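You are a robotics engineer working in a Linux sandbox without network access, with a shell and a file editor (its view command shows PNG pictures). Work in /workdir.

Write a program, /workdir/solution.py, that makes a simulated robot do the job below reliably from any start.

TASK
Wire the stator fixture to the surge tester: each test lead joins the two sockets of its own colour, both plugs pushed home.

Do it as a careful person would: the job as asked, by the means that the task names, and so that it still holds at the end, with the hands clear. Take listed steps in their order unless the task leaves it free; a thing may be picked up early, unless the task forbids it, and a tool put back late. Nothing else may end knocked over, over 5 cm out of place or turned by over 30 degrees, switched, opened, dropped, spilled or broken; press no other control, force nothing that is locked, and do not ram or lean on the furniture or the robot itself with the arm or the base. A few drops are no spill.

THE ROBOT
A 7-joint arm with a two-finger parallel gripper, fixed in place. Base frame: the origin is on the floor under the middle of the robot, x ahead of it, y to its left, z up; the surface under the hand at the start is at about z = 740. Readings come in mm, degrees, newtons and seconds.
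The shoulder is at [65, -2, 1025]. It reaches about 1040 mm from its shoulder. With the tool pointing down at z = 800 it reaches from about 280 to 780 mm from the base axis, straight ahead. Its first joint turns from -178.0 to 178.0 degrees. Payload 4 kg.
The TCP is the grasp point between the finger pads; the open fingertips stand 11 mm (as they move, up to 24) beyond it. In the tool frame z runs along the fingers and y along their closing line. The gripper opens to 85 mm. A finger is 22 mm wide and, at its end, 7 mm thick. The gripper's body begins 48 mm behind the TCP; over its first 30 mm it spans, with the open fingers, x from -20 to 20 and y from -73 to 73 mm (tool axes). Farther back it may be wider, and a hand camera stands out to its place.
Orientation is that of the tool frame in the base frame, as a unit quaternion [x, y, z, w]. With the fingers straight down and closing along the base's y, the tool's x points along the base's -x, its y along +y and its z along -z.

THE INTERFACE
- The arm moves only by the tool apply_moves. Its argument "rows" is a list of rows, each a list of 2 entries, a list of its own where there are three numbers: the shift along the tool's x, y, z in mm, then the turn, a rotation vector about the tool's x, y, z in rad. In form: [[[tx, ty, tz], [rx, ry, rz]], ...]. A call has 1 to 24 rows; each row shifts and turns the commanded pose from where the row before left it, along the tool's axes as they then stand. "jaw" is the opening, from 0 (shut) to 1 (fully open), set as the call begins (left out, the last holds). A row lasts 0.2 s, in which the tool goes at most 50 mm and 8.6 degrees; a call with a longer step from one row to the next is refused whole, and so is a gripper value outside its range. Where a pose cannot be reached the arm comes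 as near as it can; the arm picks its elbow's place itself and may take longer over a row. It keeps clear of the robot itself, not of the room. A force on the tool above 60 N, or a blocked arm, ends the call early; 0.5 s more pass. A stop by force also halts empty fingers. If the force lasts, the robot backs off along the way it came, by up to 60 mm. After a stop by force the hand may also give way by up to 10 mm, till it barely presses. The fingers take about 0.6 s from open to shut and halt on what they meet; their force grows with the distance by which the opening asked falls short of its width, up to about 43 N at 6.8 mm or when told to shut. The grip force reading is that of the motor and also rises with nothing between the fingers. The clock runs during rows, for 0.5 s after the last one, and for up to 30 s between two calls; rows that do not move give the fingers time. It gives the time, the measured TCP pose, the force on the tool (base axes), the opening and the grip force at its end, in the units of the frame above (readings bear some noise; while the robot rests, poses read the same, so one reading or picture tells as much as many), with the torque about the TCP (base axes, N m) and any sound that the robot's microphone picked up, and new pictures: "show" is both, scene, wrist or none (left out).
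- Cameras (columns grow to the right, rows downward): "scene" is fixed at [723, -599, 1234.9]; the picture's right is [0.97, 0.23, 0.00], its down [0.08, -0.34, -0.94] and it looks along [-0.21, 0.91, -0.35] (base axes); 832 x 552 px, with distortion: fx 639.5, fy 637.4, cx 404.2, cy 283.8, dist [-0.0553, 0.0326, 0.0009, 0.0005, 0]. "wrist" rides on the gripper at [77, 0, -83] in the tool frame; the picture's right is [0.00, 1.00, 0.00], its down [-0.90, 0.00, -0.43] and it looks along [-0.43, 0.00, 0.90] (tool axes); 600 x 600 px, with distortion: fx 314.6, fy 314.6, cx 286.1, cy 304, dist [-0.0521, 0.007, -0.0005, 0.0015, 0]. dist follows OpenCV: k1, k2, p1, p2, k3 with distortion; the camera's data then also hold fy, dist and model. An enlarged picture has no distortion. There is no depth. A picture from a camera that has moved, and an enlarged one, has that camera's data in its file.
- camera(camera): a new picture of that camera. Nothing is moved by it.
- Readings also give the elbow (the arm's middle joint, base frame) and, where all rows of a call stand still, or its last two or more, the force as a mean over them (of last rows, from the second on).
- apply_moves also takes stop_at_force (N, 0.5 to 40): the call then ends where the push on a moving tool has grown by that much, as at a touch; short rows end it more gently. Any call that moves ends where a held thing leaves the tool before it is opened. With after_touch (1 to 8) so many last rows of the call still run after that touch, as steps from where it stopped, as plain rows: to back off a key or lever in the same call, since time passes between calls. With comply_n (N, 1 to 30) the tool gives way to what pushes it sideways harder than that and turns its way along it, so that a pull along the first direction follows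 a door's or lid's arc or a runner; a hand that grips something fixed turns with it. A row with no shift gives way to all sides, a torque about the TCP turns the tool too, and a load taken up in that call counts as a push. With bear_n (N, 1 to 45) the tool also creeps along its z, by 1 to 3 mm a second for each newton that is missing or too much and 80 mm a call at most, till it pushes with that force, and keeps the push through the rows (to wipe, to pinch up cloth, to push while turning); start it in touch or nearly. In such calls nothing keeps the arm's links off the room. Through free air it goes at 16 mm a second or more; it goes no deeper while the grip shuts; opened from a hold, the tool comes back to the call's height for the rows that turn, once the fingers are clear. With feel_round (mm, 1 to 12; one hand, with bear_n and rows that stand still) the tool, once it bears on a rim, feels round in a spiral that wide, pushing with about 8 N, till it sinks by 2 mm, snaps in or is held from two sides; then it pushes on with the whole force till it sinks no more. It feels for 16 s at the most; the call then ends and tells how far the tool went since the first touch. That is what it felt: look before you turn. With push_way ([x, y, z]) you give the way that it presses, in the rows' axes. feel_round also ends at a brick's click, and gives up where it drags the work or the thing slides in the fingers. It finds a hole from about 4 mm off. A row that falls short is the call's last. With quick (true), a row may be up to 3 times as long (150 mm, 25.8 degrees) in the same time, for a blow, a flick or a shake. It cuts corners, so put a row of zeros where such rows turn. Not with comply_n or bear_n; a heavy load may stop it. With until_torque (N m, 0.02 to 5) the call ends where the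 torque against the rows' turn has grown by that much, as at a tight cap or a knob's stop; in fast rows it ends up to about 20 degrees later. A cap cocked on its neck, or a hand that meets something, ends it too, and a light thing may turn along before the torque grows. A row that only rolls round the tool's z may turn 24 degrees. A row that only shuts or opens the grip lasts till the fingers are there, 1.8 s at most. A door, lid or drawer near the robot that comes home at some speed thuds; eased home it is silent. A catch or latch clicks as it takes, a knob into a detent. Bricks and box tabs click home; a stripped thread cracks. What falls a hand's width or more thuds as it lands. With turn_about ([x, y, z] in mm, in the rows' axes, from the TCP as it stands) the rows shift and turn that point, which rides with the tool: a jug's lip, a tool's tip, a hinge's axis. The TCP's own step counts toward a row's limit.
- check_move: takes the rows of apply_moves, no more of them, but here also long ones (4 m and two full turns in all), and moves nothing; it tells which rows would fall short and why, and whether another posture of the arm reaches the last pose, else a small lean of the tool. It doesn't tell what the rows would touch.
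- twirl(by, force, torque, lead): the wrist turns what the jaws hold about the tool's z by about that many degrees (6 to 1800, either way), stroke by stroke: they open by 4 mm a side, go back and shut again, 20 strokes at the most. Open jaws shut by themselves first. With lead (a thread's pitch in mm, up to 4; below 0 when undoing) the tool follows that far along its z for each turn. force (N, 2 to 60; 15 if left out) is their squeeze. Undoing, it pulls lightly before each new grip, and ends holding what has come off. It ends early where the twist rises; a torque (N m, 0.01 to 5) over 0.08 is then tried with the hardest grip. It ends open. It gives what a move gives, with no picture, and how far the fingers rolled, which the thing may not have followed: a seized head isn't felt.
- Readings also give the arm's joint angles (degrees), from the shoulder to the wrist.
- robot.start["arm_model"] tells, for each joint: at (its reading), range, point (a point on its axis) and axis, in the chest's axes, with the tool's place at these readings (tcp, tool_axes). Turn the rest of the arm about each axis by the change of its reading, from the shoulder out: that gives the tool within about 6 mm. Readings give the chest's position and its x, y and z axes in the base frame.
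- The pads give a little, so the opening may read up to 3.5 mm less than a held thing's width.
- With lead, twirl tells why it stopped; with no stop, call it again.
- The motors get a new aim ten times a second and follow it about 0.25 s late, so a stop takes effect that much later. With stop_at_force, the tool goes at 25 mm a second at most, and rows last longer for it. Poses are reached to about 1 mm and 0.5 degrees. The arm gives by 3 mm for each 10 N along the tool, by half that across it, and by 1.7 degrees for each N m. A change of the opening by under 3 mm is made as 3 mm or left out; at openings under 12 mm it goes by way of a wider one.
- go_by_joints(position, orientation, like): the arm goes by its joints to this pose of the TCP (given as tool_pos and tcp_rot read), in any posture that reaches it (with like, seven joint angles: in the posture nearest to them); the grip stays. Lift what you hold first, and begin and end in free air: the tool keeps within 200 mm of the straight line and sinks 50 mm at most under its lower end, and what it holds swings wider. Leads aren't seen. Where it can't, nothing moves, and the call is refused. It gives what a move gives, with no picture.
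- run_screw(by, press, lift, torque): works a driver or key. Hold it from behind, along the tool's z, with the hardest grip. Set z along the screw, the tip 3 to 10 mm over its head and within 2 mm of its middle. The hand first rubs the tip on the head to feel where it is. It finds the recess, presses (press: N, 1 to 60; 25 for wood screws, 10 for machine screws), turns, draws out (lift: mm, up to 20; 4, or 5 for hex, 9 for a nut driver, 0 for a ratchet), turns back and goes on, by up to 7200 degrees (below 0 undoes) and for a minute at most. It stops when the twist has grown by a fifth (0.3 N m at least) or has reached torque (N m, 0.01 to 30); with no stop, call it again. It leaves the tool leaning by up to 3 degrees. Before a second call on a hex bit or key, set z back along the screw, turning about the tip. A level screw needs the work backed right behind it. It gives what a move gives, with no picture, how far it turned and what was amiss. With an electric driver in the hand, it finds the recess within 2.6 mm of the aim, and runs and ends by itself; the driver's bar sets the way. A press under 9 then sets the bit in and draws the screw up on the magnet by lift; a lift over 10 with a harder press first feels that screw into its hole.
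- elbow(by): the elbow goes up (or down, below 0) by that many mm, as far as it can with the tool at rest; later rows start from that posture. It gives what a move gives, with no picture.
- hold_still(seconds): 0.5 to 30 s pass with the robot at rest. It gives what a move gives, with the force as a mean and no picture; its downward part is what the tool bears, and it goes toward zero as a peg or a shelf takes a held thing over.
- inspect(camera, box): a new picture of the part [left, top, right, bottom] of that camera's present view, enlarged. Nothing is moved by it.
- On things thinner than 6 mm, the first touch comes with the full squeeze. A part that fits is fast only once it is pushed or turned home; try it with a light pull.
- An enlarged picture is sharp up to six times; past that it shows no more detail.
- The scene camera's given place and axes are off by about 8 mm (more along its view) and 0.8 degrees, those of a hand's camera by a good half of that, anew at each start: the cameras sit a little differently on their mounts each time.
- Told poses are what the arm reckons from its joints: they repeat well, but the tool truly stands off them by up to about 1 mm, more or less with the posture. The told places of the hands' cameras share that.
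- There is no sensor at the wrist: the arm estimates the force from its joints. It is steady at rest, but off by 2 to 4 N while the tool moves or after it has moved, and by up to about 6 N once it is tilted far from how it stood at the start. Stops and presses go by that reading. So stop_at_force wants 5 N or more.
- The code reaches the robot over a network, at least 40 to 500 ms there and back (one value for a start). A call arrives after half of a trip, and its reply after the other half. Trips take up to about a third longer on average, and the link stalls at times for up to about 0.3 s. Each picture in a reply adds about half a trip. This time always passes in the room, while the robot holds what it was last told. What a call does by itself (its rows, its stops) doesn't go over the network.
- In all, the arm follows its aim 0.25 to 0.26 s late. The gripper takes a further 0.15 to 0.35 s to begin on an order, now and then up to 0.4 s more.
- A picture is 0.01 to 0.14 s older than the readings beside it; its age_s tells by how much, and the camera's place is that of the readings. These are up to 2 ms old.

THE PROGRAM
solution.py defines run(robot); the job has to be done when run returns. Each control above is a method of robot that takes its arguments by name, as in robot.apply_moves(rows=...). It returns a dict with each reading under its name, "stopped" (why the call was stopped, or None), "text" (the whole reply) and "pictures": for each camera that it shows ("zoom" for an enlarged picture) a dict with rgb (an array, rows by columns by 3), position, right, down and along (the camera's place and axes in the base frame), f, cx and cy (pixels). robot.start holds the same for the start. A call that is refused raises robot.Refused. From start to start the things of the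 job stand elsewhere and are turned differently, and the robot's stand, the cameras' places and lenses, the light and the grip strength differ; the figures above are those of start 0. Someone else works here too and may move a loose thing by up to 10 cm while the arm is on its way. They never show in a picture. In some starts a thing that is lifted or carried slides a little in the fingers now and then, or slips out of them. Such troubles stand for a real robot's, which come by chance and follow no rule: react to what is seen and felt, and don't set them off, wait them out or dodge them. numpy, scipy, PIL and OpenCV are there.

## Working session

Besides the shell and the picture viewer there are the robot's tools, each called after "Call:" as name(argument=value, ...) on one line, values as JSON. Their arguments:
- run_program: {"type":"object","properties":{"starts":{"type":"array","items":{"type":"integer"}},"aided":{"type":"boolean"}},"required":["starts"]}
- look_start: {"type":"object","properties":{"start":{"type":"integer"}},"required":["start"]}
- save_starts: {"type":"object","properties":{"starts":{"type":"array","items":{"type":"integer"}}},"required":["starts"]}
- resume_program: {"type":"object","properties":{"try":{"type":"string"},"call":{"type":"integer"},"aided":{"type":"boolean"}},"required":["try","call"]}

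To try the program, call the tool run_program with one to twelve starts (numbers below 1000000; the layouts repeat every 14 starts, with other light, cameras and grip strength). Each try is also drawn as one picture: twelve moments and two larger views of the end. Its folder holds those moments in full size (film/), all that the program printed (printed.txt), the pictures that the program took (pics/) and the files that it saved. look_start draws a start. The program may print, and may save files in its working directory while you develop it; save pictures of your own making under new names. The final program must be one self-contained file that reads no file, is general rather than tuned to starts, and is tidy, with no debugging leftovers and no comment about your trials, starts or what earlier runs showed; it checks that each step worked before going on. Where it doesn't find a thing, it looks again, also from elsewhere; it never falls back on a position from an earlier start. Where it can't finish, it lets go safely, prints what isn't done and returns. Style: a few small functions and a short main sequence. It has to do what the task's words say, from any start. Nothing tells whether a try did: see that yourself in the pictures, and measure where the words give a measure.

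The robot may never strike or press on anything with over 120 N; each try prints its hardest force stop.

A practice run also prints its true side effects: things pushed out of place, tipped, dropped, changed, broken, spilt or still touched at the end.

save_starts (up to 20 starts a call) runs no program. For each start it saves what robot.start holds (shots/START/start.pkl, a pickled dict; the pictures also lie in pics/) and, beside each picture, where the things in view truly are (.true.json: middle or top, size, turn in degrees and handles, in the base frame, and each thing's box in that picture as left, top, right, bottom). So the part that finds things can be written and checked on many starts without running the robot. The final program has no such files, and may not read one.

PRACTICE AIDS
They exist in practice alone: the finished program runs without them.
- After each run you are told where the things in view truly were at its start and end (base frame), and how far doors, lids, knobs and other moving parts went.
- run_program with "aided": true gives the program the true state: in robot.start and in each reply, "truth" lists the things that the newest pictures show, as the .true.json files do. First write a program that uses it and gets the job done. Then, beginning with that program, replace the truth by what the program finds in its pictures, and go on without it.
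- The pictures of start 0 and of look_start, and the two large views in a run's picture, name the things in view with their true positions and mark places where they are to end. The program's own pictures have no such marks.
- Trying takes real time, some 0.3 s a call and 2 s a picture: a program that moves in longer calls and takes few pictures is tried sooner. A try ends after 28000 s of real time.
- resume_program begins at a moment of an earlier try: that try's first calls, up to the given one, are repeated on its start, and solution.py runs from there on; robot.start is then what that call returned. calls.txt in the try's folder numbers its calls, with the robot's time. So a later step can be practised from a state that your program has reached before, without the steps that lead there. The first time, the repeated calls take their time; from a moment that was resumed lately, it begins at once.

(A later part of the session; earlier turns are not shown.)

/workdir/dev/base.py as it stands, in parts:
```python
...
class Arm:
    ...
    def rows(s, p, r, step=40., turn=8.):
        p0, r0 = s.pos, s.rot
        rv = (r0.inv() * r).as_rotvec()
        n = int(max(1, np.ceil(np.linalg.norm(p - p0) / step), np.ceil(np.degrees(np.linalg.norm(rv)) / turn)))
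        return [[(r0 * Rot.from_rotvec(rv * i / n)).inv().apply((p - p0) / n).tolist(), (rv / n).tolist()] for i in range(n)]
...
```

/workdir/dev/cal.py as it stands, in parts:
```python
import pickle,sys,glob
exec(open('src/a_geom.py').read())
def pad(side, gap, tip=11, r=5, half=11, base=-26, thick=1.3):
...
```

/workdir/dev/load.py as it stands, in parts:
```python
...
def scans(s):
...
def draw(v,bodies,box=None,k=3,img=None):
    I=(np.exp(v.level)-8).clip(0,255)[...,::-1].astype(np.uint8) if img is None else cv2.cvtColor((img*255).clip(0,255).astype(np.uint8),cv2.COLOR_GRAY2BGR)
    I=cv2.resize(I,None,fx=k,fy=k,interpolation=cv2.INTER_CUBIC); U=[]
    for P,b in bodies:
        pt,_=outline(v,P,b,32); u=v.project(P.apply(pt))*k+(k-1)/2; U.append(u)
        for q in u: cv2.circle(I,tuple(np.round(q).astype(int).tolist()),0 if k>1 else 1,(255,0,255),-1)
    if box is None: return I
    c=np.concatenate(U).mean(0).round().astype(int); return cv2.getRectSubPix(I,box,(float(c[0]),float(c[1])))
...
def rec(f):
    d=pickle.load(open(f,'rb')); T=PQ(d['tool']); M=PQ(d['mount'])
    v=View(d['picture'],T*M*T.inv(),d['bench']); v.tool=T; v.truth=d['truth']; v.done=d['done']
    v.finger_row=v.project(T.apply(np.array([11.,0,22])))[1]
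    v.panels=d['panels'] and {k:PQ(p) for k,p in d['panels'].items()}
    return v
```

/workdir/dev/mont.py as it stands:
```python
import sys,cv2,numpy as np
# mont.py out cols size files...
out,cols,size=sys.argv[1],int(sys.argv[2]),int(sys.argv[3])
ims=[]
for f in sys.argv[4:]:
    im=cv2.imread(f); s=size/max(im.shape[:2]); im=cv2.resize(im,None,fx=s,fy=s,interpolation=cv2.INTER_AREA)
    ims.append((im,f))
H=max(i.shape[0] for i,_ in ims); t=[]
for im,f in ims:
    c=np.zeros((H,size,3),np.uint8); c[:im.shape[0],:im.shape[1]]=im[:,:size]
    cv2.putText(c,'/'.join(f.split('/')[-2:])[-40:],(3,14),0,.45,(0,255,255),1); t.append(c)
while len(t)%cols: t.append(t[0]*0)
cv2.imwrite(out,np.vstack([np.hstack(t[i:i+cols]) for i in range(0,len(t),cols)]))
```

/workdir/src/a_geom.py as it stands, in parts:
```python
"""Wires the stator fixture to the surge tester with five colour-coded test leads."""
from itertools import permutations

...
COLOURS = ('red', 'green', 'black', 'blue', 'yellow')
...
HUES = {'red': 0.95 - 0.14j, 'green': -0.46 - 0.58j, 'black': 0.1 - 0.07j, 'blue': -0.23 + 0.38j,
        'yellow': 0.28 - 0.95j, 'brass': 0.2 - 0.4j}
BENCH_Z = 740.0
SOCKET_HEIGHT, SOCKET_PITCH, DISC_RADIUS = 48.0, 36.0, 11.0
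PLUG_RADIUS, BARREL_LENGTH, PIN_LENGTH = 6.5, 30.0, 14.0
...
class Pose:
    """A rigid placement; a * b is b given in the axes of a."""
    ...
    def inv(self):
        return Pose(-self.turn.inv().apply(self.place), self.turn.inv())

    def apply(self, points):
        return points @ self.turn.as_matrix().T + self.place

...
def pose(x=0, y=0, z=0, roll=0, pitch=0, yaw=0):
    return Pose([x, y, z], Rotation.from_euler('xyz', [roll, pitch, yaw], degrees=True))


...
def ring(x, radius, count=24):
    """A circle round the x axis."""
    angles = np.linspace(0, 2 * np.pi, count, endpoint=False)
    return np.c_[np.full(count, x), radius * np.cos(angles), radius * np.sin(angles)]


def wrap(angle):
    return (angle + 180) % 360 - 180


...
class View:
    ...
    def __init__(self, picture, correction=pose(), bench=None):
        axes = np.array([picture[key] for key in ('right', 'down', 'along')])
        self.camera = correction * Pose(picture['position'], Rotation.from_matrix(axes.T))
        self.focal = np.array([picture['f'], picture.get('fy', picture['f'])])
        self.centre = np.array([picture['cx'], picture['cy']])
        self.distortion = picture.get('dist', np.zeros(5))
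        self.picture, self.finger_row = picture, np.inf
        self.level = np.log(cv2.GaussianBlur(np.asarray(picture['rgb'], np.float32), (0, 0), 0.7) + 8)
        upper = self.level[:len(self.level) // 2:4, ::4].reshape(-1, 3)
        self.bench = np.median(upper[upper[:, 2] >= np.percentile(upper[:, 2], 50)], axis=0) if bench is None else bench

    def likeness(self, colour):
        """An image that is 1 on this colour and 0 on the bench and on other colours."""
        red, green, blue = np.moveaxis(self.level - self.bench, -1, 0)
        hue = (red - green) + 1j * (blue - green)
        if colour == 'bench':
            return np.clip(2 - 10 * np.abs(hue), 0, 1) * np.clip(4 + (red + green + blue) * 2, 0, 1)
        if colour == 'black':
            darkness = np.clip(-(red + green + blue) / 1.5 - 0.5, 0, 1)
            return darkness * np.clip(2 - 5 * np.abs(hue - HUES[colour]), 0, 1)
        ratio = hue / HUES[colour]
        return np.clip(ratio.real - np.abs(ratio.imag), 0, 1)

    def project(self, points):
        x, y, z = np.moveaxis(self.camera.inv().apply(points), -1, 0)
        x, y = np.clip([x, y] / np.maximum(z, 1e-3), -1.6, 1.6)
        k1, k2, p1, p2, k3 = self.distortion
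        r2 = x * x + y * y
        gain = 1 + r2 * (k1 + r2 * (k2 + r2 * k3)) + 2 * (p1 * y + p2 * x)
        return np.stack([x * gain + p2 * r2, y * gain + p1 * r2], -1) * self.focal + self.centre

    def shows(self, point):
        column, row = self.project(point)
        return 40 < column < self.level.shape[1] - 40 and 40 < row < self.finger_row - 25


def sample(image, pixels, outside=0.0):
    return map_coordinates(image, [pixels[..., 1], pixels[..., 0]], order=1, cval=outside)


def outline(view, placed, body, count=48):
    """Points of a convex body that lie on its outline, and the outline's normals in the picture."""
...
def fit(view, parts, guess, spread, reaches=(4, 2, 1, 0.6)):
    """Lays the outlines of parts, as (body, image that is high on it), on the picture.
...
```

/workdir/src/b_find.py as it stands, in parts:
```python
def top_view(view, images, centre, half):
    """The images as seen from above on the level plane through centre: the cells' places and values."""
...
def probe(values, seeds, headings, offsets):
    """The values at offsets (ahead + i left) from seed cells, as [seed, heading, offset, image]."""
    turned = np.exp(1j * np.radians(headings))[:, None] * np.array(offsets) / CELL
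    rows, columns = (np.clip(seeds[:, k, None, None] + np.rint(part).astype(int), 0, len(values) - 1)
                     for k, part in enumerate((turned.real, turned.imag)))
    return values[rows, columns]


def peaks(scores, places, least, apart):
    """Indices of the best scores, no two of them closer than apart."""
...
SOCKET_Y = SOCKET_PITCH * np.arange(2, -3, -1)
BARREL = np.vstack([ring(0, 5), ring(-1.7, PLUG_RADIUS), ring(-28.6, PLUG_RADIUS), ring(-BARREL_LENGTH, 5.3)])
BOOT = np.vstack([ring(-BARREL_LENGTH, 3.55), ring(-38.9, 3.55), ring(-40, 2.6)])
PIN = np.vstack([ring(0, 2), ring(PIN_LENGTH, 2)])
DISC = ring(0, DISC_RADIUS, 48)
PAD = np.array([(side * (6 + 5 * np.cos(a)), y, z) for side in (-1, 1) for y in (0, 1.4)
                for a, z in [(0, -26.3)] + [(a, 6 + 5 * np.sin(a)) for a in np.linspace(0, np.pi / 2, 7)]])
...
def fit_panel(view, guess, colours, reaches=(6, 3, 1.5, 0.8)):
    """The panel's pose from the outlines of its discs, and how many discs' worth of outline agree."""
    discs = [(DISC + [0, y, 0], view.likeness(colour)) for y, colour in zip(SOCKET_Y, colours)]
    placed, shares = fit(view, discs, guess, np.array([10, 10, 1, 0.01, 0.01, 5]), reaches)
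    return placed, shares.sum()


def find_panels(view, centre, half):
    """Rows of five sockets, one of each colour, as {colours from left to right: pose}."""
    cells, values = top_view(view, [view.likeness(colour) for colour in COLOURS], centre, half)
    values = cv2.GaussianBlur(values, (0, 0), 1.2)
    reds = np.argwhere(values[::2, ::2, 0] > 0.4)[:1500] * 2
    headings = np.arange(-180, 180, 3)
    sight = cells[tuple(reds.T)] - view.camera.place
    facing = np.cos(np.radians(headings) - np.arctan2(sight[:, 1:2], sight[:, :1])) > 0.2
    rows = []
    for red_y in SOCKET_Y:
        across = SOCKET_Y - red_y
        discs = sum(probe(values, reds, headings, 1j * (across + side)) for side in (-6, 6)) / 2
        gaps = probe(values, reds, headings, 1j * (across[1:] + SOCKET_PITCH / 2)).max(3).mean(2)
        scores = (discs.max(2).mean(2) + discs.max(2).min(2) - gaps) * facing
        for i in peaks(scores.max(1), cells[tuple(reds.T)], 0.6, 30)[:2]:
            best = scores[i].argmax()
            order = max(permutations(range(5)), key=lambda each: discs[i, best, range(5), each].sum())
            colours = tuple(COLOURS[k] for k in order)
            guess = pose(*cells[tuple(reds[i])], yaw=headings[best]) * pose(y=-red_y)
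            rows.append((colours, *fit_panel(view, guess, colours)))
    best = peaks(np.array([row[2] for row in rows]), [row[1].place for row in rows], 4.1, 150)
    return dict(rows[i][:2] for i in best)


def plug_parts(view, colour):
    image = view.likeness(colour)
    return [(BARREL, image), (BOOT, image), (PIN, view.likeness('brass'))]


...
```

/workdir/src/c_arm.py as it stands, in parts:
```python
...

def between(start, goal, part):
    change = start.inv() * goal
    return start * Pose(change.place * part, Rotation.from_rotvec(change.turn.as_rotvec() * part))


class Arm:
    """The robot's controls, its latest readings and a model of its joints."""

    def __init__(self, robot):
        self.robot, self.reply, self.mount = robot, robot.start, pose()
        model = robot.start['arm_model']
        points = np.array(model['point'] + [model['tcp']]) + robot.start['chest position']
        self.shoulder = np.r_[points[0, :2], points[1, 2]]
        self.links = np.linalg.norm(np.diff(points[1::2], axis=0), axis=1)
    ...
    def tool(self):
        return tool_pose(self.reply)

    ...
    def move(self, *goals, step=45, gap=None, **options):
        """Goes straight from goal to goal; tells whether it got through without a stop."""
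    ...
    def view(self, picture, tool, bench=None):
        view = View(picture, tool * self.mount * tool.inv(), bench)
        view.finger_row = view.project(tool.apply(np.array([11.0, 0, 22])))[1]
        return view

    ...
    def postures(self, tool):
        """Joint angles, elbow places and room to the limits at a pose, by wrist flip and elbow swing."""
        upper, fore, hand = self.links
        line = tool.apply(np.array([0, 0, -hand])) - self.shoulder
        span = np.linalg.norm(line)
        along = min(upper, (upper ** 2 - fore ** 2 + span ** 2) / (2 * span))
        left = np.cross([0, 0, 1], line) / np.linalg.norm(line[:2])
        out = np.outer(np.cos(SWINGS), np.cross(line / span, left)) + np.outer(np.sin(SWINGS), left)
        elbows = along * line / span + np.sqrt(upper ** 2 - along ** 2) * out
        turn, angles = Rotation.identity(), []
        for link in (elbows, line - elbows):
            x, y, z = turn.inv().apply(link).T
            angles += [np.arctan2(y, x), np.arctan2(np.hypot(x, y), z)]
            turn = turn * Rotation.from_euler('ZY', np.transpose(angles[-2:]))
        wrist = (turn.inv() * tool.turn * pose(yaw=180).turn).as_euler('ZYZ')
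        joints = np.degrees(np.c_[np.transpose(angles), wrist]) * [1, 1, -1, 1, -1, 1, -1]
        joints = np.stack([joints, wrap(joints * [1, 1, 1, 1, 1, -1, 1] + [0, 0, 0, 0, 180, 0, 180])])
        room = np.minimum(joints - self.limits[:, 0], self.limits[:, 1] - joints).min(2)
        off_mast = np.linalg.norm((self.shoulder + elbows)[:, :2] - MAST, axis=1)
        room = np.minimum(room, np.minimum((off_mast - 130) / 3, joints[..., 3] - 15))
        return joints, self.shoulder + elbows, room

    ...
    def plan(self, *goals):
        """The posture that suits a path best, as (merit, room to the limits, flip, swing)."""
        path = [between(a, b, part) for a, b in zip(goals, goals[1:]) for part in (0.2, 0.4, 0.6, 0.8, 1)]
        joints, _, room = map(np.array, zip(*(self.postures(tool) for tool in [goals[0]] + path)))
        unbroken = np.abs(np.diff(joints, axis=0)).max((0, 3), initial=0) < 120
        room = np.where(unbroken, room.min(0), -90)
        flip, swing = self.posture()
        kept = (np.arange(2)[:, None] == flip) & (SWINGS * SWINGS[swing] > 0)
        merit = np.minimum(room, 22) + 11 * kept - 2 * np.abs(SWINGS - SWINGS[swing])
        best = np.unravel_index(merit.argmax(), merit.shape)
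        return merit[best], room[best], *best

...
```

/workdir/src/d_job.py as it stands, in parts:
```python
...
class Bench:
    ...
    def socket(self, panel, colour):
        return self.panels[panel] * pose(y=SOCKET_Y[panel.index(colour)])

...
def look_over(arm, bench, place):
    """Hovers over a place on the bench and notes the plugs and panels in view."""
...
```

View /workdir/v/m.png

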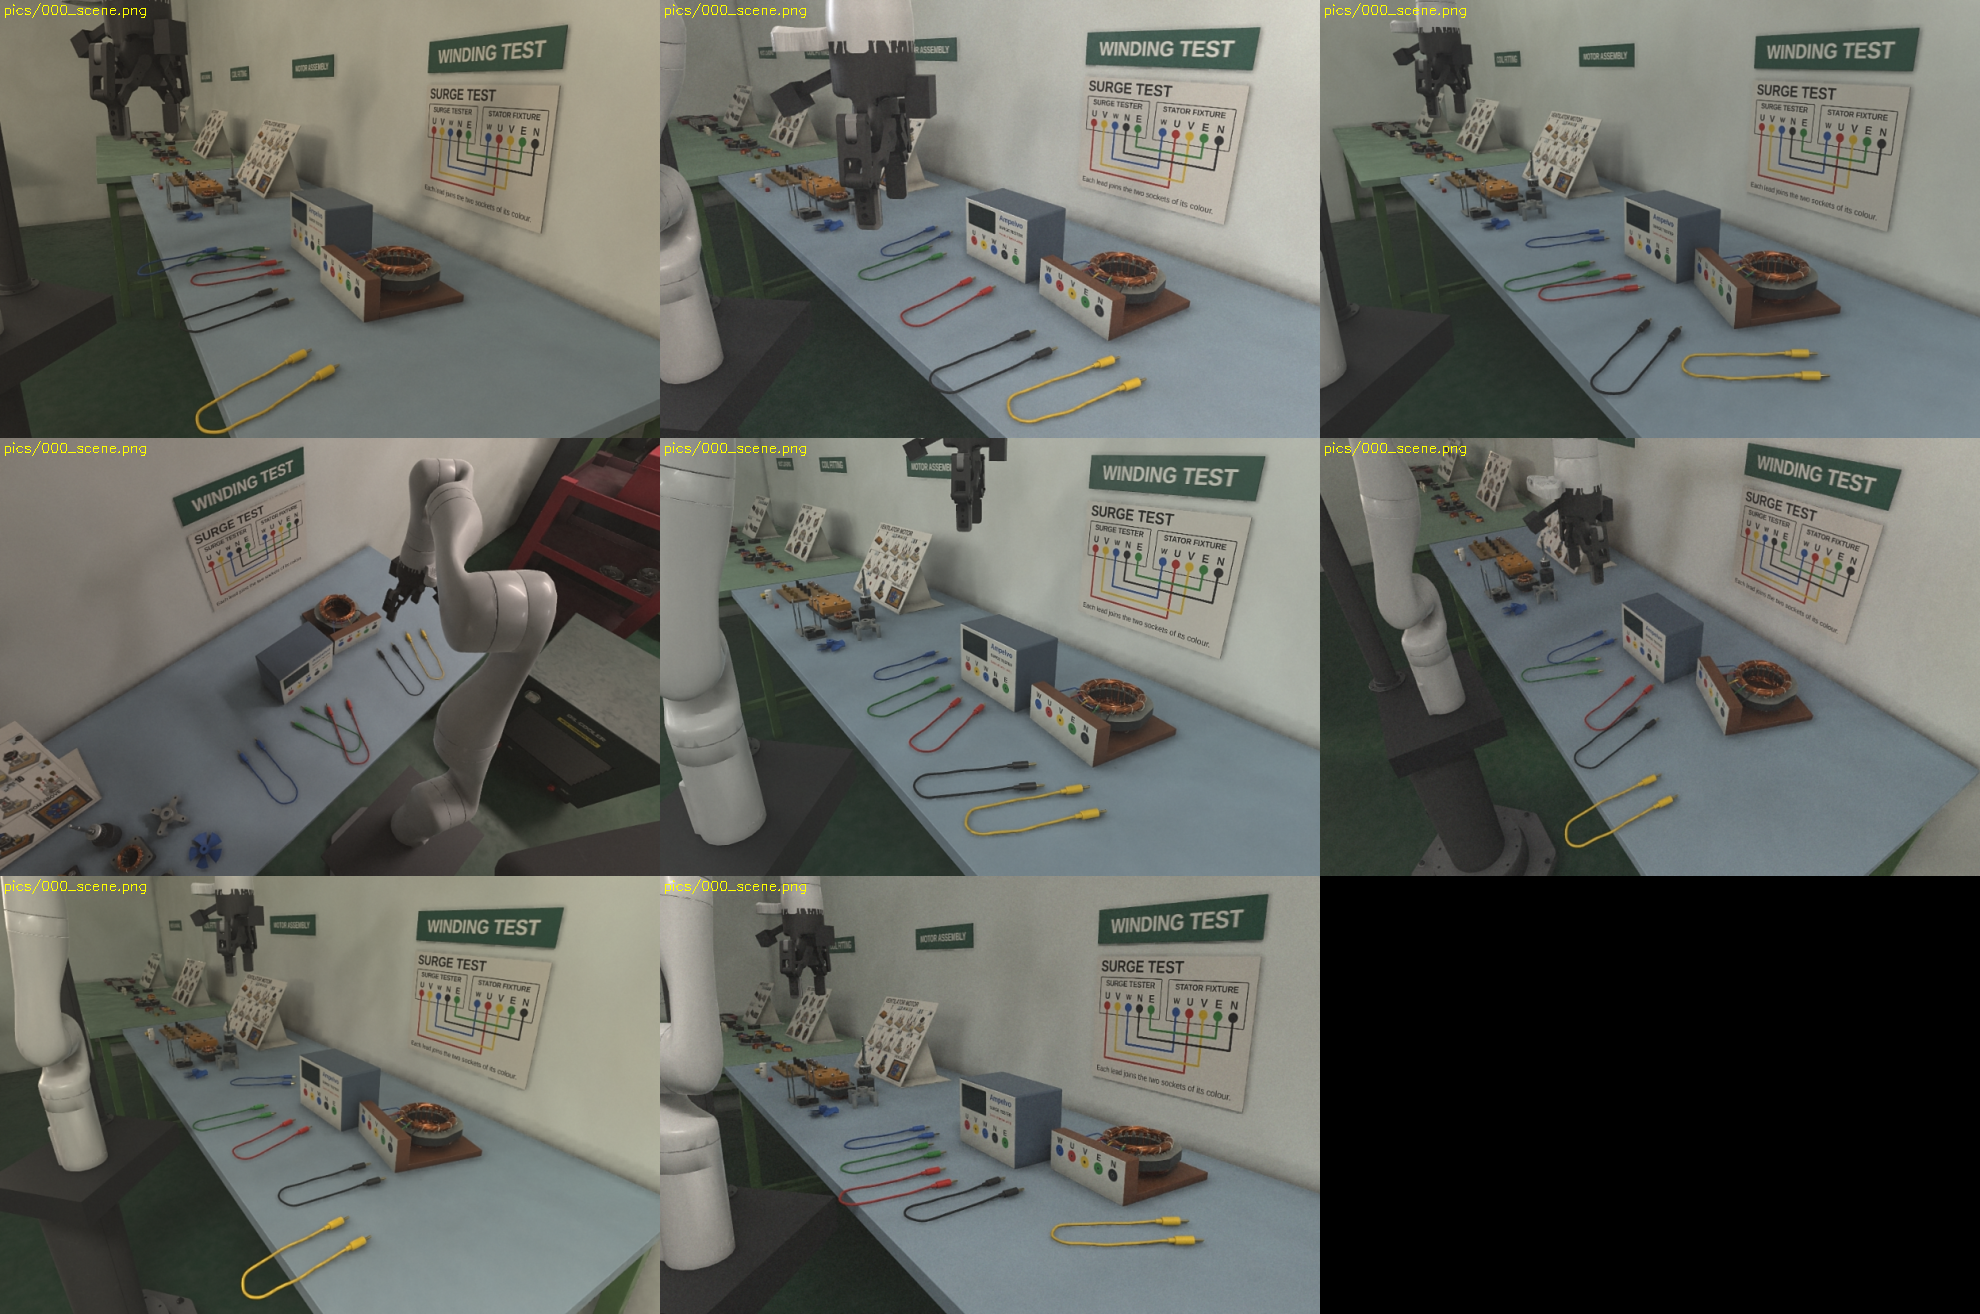

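```bash
cd /workdir && cat > /tmp/t1.py <<'E'
exec(open('/workdir/dev/load.py').read())
import time
def crossings(view, centre, half):
    cells, values = top_view(view, [view.likeness(colour) for colour in COLOURS], centre, half)
    out={}
    for k,upper in enumerate(COLOURS):
        seeds=np.argwhere(values[...,k]>0.6)
        if not len(seeds): continue
        both=probe(values,seeds,np.arange(0,180,10),[-10,-6,6,10]).min(2).max(1)
        for j,lower in enumerate(COLOURS):
            n=(both[:,j]>0.4).sum()
            if j!=k and n: out[upper[:3]+'>'+lower[:3]]=(int(n),cells[tuple(seeds[both[:,j].argmax()])][:2].round().astype(int).tolist())
    return out
for s in S:
    for v in scans(s)[:5]:
        t=time.time()
        r=crossings(v,np.r_[v.tool.place[:2],744],280)
        if r: print(s,v.tool.place.round(),r)
for f in sorted(glob.glob('runs/013_start0/p00[1-5]*.pkl')):
    v=rec(f); print(f,crossings(v,np.r_[v.tool.place[:2],744],280))
E
python /tmp/t1.py | cut -c1-200
```

```text
0 [ 389. -190. 1050.] {'red>bla': (20, [405, -266]), 'yel>bla': (1, [381, -448])}
0 [ 434.   67. 1050.] {'red>bla': (14, [426, -145])}
1 [ 389. -190. 1050.] {'red>bla': (22, [295, -330]), 'yel>bla': (77, [321, -430])}
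1 [ 434.   67. 1050.] {'red>bla': (16, [388, -131]), 'bla>yel': (3, [366, 51]), 'yel>bla': (140, [380, -3])}
2 [ 103.  362. 1091.] {'bla>blu': (21, [-55, 628]), 'blu>bla': (1, [-47, 618])}
2 [ 389. -190. 1050.] {'red>bla': (23, [311, -354]), 'yel>bla': (9, [473, -10])}
2 [ 434.   66. 1050.] {'red>bla': (18, [410, -162]), 'yel>bla': (21, [472, -12])}
3 [ 423. -111. 1050.] {'red>bla': (27, [343, -331]), 'yel>bla': (2, [501, -111])}
3 [ 389. -190. 1050.] {'red>bla': (34, [327, -368])}
3 [ 434.   66. 1050.] {'red>bla': (14, [424, -176]), 'bla>gre': (5, [418, -90]), 'yel>bla': (57, [520, -130])}
4 [ 435.  110. 1093.] {'red>bla': (14, [403, -112])}
4 [ 389. -190. 1050.] {'red>bla': (19, [293, -324]), 'bla>gre': (3, [321, -100]), 'yel>bla': (7, [319, -428])}
5 [ 417. -130. 1050.] {'red>bla': (1, [637, -394])}
5 [ 389. -190. 1050.] {'red>bla': (9, [179, -398])}
5 [ 434.   66. 1050.] {'red>bla': (1, [452, -178]), 'gre>bla': (1, [464, -66])}
6 [ 439.   18. 1050.] {'red>bla': (33, [337, -202]), 'yel>bla': (15, [435, -254])}
6 [ 389. -190. 1050.] {'red>bla': (15, [387, -220]), 'yel>bla': (39, [531, -28])}
6 [ 434.   66. 1050.] {'red>bla': (14, [404, -102]), 'yel>bla': (32, [538, -6])}
9 [ 417. -130. 1050.] {'red>bla': (2, [455, -70]), 'gre>bla': (6, [409, -52]), 'bla>red': (1, [405, -122])}
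9 [ 388. -190. 1050.] {'red>bla': (10, [178, -384]), 'gre>bla': (5, [410, -52])}
10 [ 389. -190. 1050.] {'red>bla': (20, [287, -328]), 'yel>bla': (36, [317, -428])}
11 [ 389. -190. 1050.] {'red>bla': (5, [181, -400])}
12 [ 385.  197. 1140.] {'gre>bla': (1, [387, 313])}
12 [ 389. -190. 1050.] {'red>bla': (32, [411, -306]), 'yel>bla': (2, [601, -218])}
12 [ 434.   66. 1050.] {'red>bla': (23, [432, -188]), 'gre>bla': (1, [388, 316]), 'bla>yel': (1, [536, -206]), 'yel>bla': (9, [530, -212])}
runs/013_start0/p001_survey.pkl {'red>bla': (17, [419, -58])}
runs/013_start0/p002_look_over.pkl {'gre>blu': (3, [262, 409]), 'bla>blu': (1, [218, 373]), 'blu>gre': (2, [204, 383]), 'blu>bla': (1, [202, 385])}
runs/013_start0/p003_look_over.pkl {'red>bla': (1, [472, 321]), 'bla>red': (2, [406, 329]), 'bla>gre': (2, [576, 425]), 'bla>blu': (6, [514, 485]), 'bla>yel': (2, [484, 515])}
runs/013_start0/p004_look_over.pkl {'bla>gre': (2, [744, 319]), 'bla>yel': (1, [712, 347])}
runs/013_start0/p005_look_over.pkl {'gre>blu': (3, [262, 410]), 'bla>blu': (2, [520, 478])}
```

```bash
cd /workdir && ls runs/013_start7/*look_over.jpg | tail -12; python dev/mont.py v/m.png 3 600 $(ls runs/013_start7/*look_over.jpg | tail -9 | head -3) $(ls runs/013_start7/*carry.jpg | tail -3)
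```

```text
runs/013_start7/p014_look_over.jpg
runs/013_start7/p018_look_over.jpg
runs/013_start7/p022_look_over.jpg
runs/013_start7/p026_look_over.jpg
runs/013_start7/p030_look_over.jpg
runs/013_start7/p034_look_over.jpg
runs/013_start7/p038_look_over.jpg
runs/013_start7/p040_look_over.jpg
runs/013_start7/p042_look_over.jpg
runs/013_start7/p043_look_over.jpg
runs/013_start7/p046_look_over.jpg
runs/013_start7/p047_look_over.jpg
```

View /workdir/v/m.png

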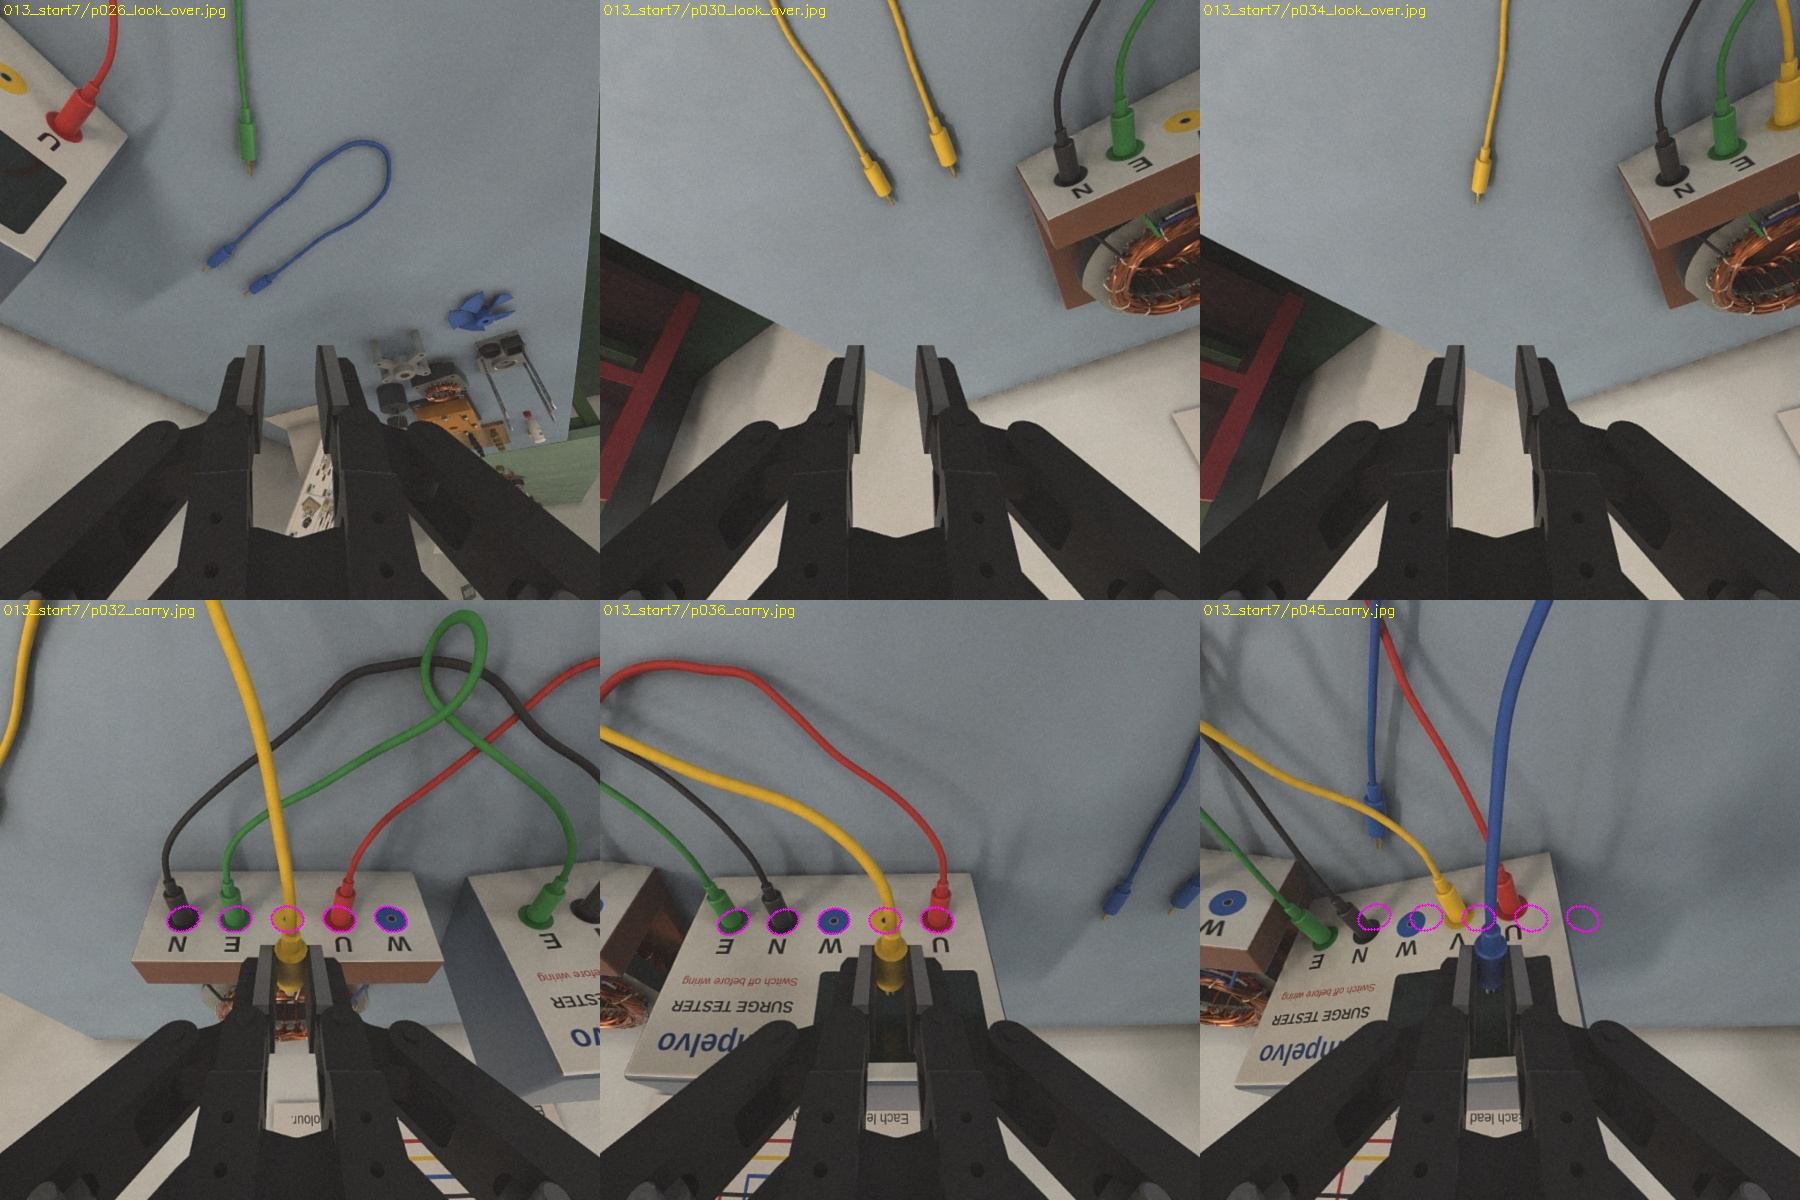

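```bash
cd /workdir && cp -r src dev/src_013 && python - <<'E'
import re
p='src/a_geom.py'; s=open(p).read()
s=s.replace("""'yellow': 0.28 - 0.95j, 'brass': 0.2 - 0.4j}""","""'yellow': 0.28 - 0.95j, 'brass': 0.2 - 0.4j}""")
s=s.replace('''def wrap(angle):''','''def patch(aheads, lefts):
    """A level grid of points."""
    return np.array([(x, y, 0.0) for x in aheads for y in lefts])


def between(start, goal, part):
    change = start.inv() * goal
    return start * Pose(change.place * part, Rotation.from_rotvec(change.turn.as_rotvec() * part))


def along(goals, count):
    """The poses on straight moves from goal to goal, count to a move."""
    return [goals[0]] + [between(a, b, (i + 1) / count) for a, b in zip(goals, goals[1:]) for i in range(count)]


def distance(a, b):
    return np.linalg.norm(a.place - b.place)


def wrap(angle):''')
s=s.replace('''        self.picture, self.finger_row = picture, np.inf
''','''        self.picture, self.finger_row = picture, np.inf
        self.likeness = lru_cache(self.likeness)
''')
s=s.replace('''        """An image that is 1 on this colour and 0 on the bench and on other colours."""
''','''        """An image that is 1 on this colour and 0 on the bench and on other colours."""
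        if colour == 'any':
            return np.max([self.likeness(each) for each in COLOURS], axis=0)
''')
s=s.replace('''    def shows(self, point):''','''    def share(self, colour, points):
        """The share of these points that show a colour."""
        return np.mean(sample(self.likeness(colour), self.project(points)) > 0.5)

    def shows(self, point):''')
s=s.replace("from itertools import permutations","from functools import lru_cache\nfrom itertools import permutations, product")
open(p,'w').write(s)

p='src/b_find.py'; s=open(p).read()
s=s.replace("PIN = np.vstack([ring(0, 2), ring(PIN_LENGTH, 2)])\nDISC = ring(0, DISC_RADIUS, 48)\n","DISC, HOLE = ring(0, DISC_RADIUS, 48), ring(0, 2.45, 48)\nMIDDLE = np.array([-BARREL_LENGTH / 2, 0, 0])\nFOOTPRINTS = patch(range(-12, 13, 2), (-18, -16, -14, -12, -10, 10, 12, 14, 16, 18))\n")
s=s.replace('''    """Rows of five sockets, one of each colour, as {colours from left to right: pose}."""''','''    """Rows of five sockets, one of each colour, as (colours from left to right, pose, agreement)."""''')
s=s.replace('''    best = peaks(np.array([row[2] for row in rows]), [row[1].place for row in rows], 4.1, 150)
    return dict(rows[i][:2] for i in best)
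''','''    return sorted(rows, key=lambda row: -row[2])
''')
i=s.index('def plug_parts')
s=s[:i]+'''def fit_plug(view, colour, guess, spread, reaches=(4, 2, 1)):
    """A plug's pose from the outlines of its barrel and boot, and the share of each that agrees."""
    return fit(view, [(part, view.likeness(colour)) for part in (BARREL, BOOT)], guess, np.array(spread), reaches)


def find_plugs(view, colour, centre, half):
    """Poses of the plugs of a colour that lie on the bench, the clearest first."""
    cells, values = top_view(view, [view.likeness(each) for each in (colour, 'brass', 'bench')], centre, half)
    own, brass, bench = np.ascontiguousarray(np.moveaxis(values, -1, 0))
    seeds = np.argwhere((cv2.blur(own, (5, 5)) > 0.6) & (cv2.blur(bench, (25, 25)) > 0.35))
    headings = np.arange(-180, 180, 6)

    def mean(image, aheads, lefts):
        return probe(image, seeds, headings, patch(aheads, lefts) @ [1, 1j, 0]).mean(2)

    scores = (mean(own, (-12, -6, 0, 6, 12), (-4, 0, 4)) - mean(own, (-10, 0, 10), (-12, 12))
              + 0.3 * mean(own, (-20, -26, -32), (0,)) - 0.3 * mean(own, (-24, -32), (-8, 8))
              + 0.3 * mean(brass, (20, 23, 26), (0,)) - 0.6 * mean(own, (22, 34), (-5, 5)))
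    plugs, marks = [], []
    for i in peaks(scores.max(1), cells[tuple(seeds.T)], 0.8, 12)[:6]:
        guess = pose(*cells[tuple(seeds[i])], yaw=headings[scores[i].argmax()]) * pose(*-MIDDLE)
        placed, shares = fit_plug(view, colour, guess, [4, 4, 0.3, 0.01, 0.5, 8])
        plugs.append(placed)
        marks.append(scores[i].max() + shares[0])
        placed.info = (round(float(scores[i].max()), 2), round(float(shares[0]), 2))
    return [plugs[i] for i in peaks(np.array(marks), [plug.apply(1.5 * MIDDLE) for plug in plugs], 1.5, 14)]


def crowding(view, plug):
    """The share of the fingers' places beside a plug that other things take up."""
    return view.share('any', plug.apply(FOOTPRINTS + MIDDLE - [2, 0, 0]))


def find_cable(view, colour, centre, half):
    """Poses on the stretches of a colour's cable that have room for the fingers on both sides."""
    cells, values = top_view(view, [view.likeness(each) for each in (colour, 'bench')], centre, half)
    own, bench = np.ascontiguousarray(np.moveaxis(values, -1, 0))
    seeds, headings = np.argwhere(own > 0.6), np.arange(0, 180, 10)
    scores = (probe(own, seeds, headings, np.arange(-12, 13, 3)).mean(2)
              + 3 * (probe(bench, seeds, headings, FOOTPRINTS[::3] @ [1, 1j, 0]) > 0.3).mean(2))
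    places = cells[tuple(seeds.T)]
    return [pose(*places[i], yaw=headings[scores[i].argmax()]) for i in peaks(scores.max(1), places, 3.5, 6)]


def stand_out(view, colour, socket):
    """How far a plug in this socket is short of home; None where there is no plug."""
    fits = [fit_plug(view, colour, socket * pose(x=-out), [4, 0.7, 0.1, 0.01, 0.1, 1], (2, 1)) for out in (0, 4, 8, 12)]
    placed, shares = max(fits, key=lambda each: each[1].sum())
    placed.info = shares
    if shares.sum() > 0.7 and view.share(colour, placed.apply(patch(range(-38, -14, 2), (-2, 0, 2)))) > 0.5:
        return -(socket.inv() * placed).place[0]
    return None
'''
open(p,'w').write(s)

p='src/c_arm.py'; s=open(p).read()
i=s.index('def between'); j=s.index('class Arm')
s=s[:i]+s[j:]
s=s.replace('''        path = [between(a, b, part) for a, b in zip(goals, goals[1:]) for part in (0.2, 0.4, 0.6, 0.8, 1)]
        joints, _, room = map(np.array, zip(*(self.postures(tool) for tool in [goals[0]] + path)))
''','''        joints, _, room = map(np.array, zip(*(self.postures(tool) for tool in along(goals, 5))))
''')
s=s.replace("along = min(upper,","ahead = min(upper,").replace("elbows = along * line / span + np.sqrt(upper ** 2 - along ** 2) * out","elbows = ahead * line / span + np.sqrt(upper ** 2 - ahead ** 2) * out")
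open(p,'w').write(s)
E
cat > /tmp/t2.py <<'E'
exec(open('/workdir/dev/load.py').read())
import time
for f in sorted(glob.glob('runs/013_start*/p0*look_over.pkl')):
    v=rec(f)
    if not v.done: continue
    out=[]
    for panel,P in v.panels.items():
        if not v.shows(P.place): continue
        Q,ag=fit_panel(v,P,panel)
        row=[]
        for c,y in zip(panel,SOCKET_Y):
            sock=Q*pose(y=y)
            if not (v.shows(sock.place) and v.shows((sock*pose(x=-45)).place)): row.append('.'); continue
            r=stand_out(v,c,sock); row.append(('*' if (panel,c) in v.done else '')+('-' if r is None else '%.1f'%r))
        out.append('%s ag%.1f d%.1f '%(panel[0][0],ag,distance(P,Q))+' '.join(row))
    if out: print(f[9:20],' | '.join(out))
E
python /tmp/t2.py
```

```text
start0/p009 r ag4.8 d0.9 *4.0 - - - -
start0/p013 b ag4.8 d1.8 - *3.6 - - -
start0/p017 b ag4.7 d2.0 - *3.8 - - *4.5
start0/p021 r ag4.7 d2.7 *4.0 - - *-1.5 -
start0/p025 r ag4.5 d1.0 *3.5 - - *5.1 *4.9
start0/p031 r ag4.5 d0.6 *-0.1 - - *5.1 .
start0/p039 b ag2.9 d1.9 . . - *-2.3 *5.6
start7/p009 b ag5.0 d1.4 - - - - - | r ag4.8 d0.6 *3.9 - - - -
start7/p013 b ag4.8 d0.6 . . - - -
start7/p014 b ag4.8 d0.8 - *4.1 - - -
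start7/p018 b ag4.7 d1.4 - *4.4 - - *5.6
start7/p022 r ag3.0 d1.5 *3.6 - - . .
```

```bash
cd /workdir && cat > /tmp/t3.py <<'E'
exec(open('/workdir/dev/load.py').read())
ims=[]
for f in ['runs/013_start0/p025_look_over.pkl','runs/013_start7/p018_look_over.pkl','runs/013_start0/p021_look_over.pkl']:
    v=rec(f)
    for panel,P in v.panels.items():
        if not v.shows(P.place): continue
        for t in v.truth:
            if 'plug' in t['name'] and t['centre'][2]>780:
                q=P.inv().apply(np.array(t['centre'],float))
                if abs(q[1])<80: print(f[9:20],t['name'],q.round(1))
            if 'tester' in t['name'] and panel[0]=='red': print('tester',P.inv().apply(np.array(t['centre'],float)).round(1))
        Q,ag=fit_panel(v,P,panel)
        B=[]
        for c,y in zip(panel,SOCKET_Y):
            if (panel,c) in v.done: B+=[(Q*pose(y=y),BARREL),(Q*pose(y=y),BOOT)]
            B+=[(Q*pose(y=y),DISC)]
        ims.append(draw(v,B,(1400,500),5))
cv2.imwrite('v/m.png',np.vstack(ims))
E
python /tmp/t3.py
```

```text
start0/p025 green test plug [-11.3 -72.8   0.3]
start0/p025 red test plug [-11.   71.5   0.3]
start0/p025 black test plug [-11.6 -36.7   0.3]
tester [59.6 -0.8 27.3]
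start7/p018 red test plug [-12.3  36.2   0.4]
start7/p018 black test plug [-12.5 -72.7   0.4]
start0/p021 red test plug [-10.2  70.8   0.3]
start0/p021 black test plug [ -9.5 -37.4   0.3]
tester [61.2 -0.7 27.3]
```

View /workdir/v/m.png

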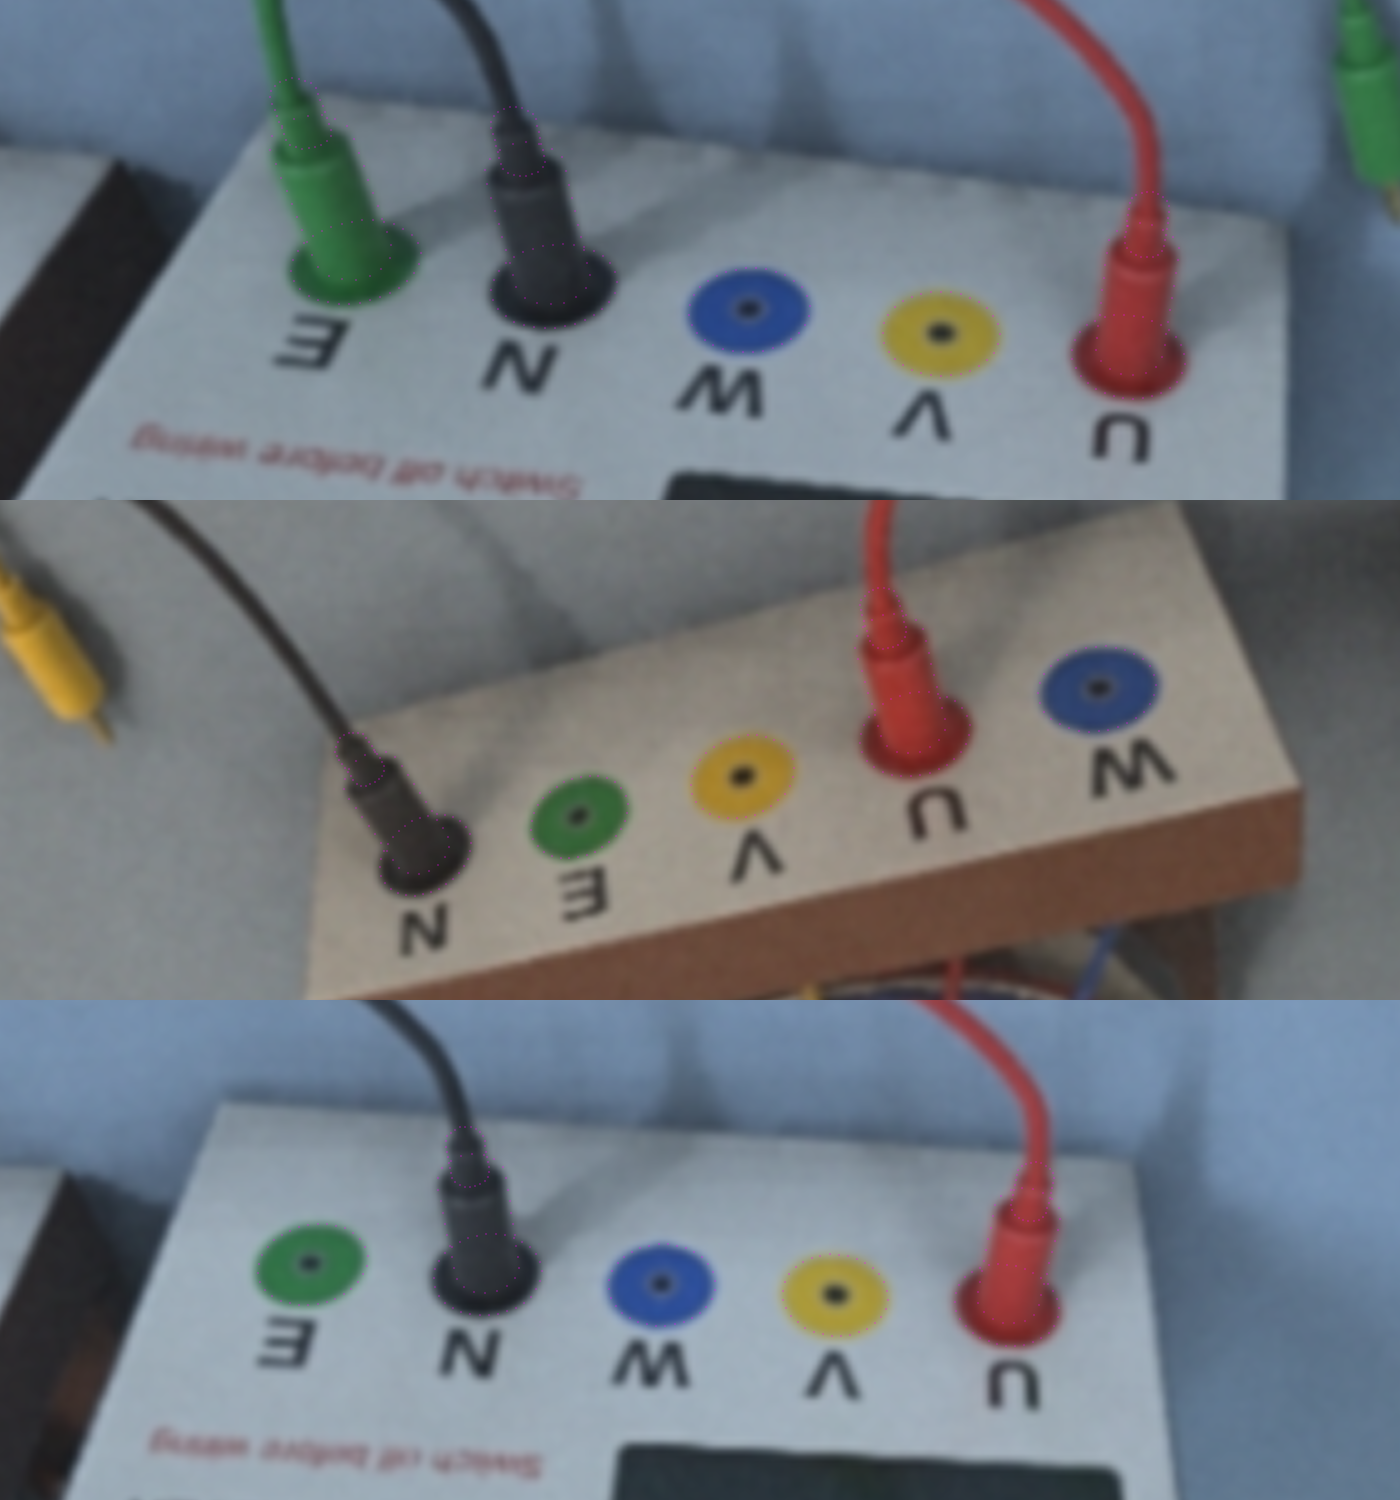

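```bash
cd /workdir && python - <<'E'
p='src/b_find.py'; s=open(p).read()
i=s.index('def stand_out')
s=s[:i]+'''def stand_out(view, colour, socket):
    """How far a plug in this socket is short of home, by its barrel's rear end; None without a plug."""
    points, normals = outline(view, socket, BARREL, 96)
    rear = points[:, 0] < -20
    outs = np.arange(-4, PIN_LENGTH, 0.25)
    pixels = view.project(socket.apply(points[rear] - outs[:, None, None] * [1, 0, 0]))
    millimetre = normals[rear] * view.focal[0] / distance(socket, view.camera)
    contrast = (sample(view.likeness(colour), pixels - millimetre) - sample(view.likeness(colour), pixels + millimetre)).mean(1)
    stand_out.info = contrast.max()
    return outs[contrast.argmax()] if contrast.max() > 0.3 else None
'''
open(p,'w').write(s)
E
sed -i "s/else '%.1f'%r))/else '%.1f'%r)+'(%.2f)'%stand_out.info)/" /tmp/t2.py; python /tmp/t2.py
```

```text
start0/p009 r ag4.8 d0.9 *-2.5(0.38) -(0.01) -(0.00) -(0.03) -(0.00)
start0/p013 b ag4.8 d1.8 -(0.00) *-3.5(0.42) -(0.01) -(0.00) -(0.00)
start0/p017 b ag4.7 d2.0 -(0.00) *-3.0(0.41) -(0.01) -(0.00) *-1.8(0.61)
start0/p021 r ag4.7 d2.7 *-3.0(0.40) -(0.01) -(0.00) *-2.2(0.63) -(0.00)
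start0/p025 r ag4.5 d1.0 *-2.8(0.43) -(0.01) -(0.00) *-1.8(0.57) *-3.2(0.33)
start0/p031 r ag4.5 d0.6 *-2.5(0.38) -(0.01) -(0.00) *-1.5(0.46) .
start0/p039 b ag2.9 d1.9 . . -(0.01) *-2.8(0.46) *-1.5(0.63)
start7/p009 b ag5.0 d1.4 -(0.00) -(0.01) -(0.01) -(0.00) -(0.00) | r ag4.8 d0.6 *-2.5(0.33) -(0.01) -(0.00) -(0.05) -(0.00)
start7/p013 b ag4.8 d0.6 . . -(0.00) -(0.00) -(0.00)
start7/p014 b ag4.8 d0.8 -(0.00) *-2.5(0.34) -(0.01) -(0.00) -(0.00)
start7/p018 b ag4.7 d1.4 -(0.00) *-2.8(0.37) -(0.01) -(0.00) *-2.0(0.62)
start7/p022 r ag3.0 d1.5 *-2.2(0.41) -(0.01) -(0.00) . .
```

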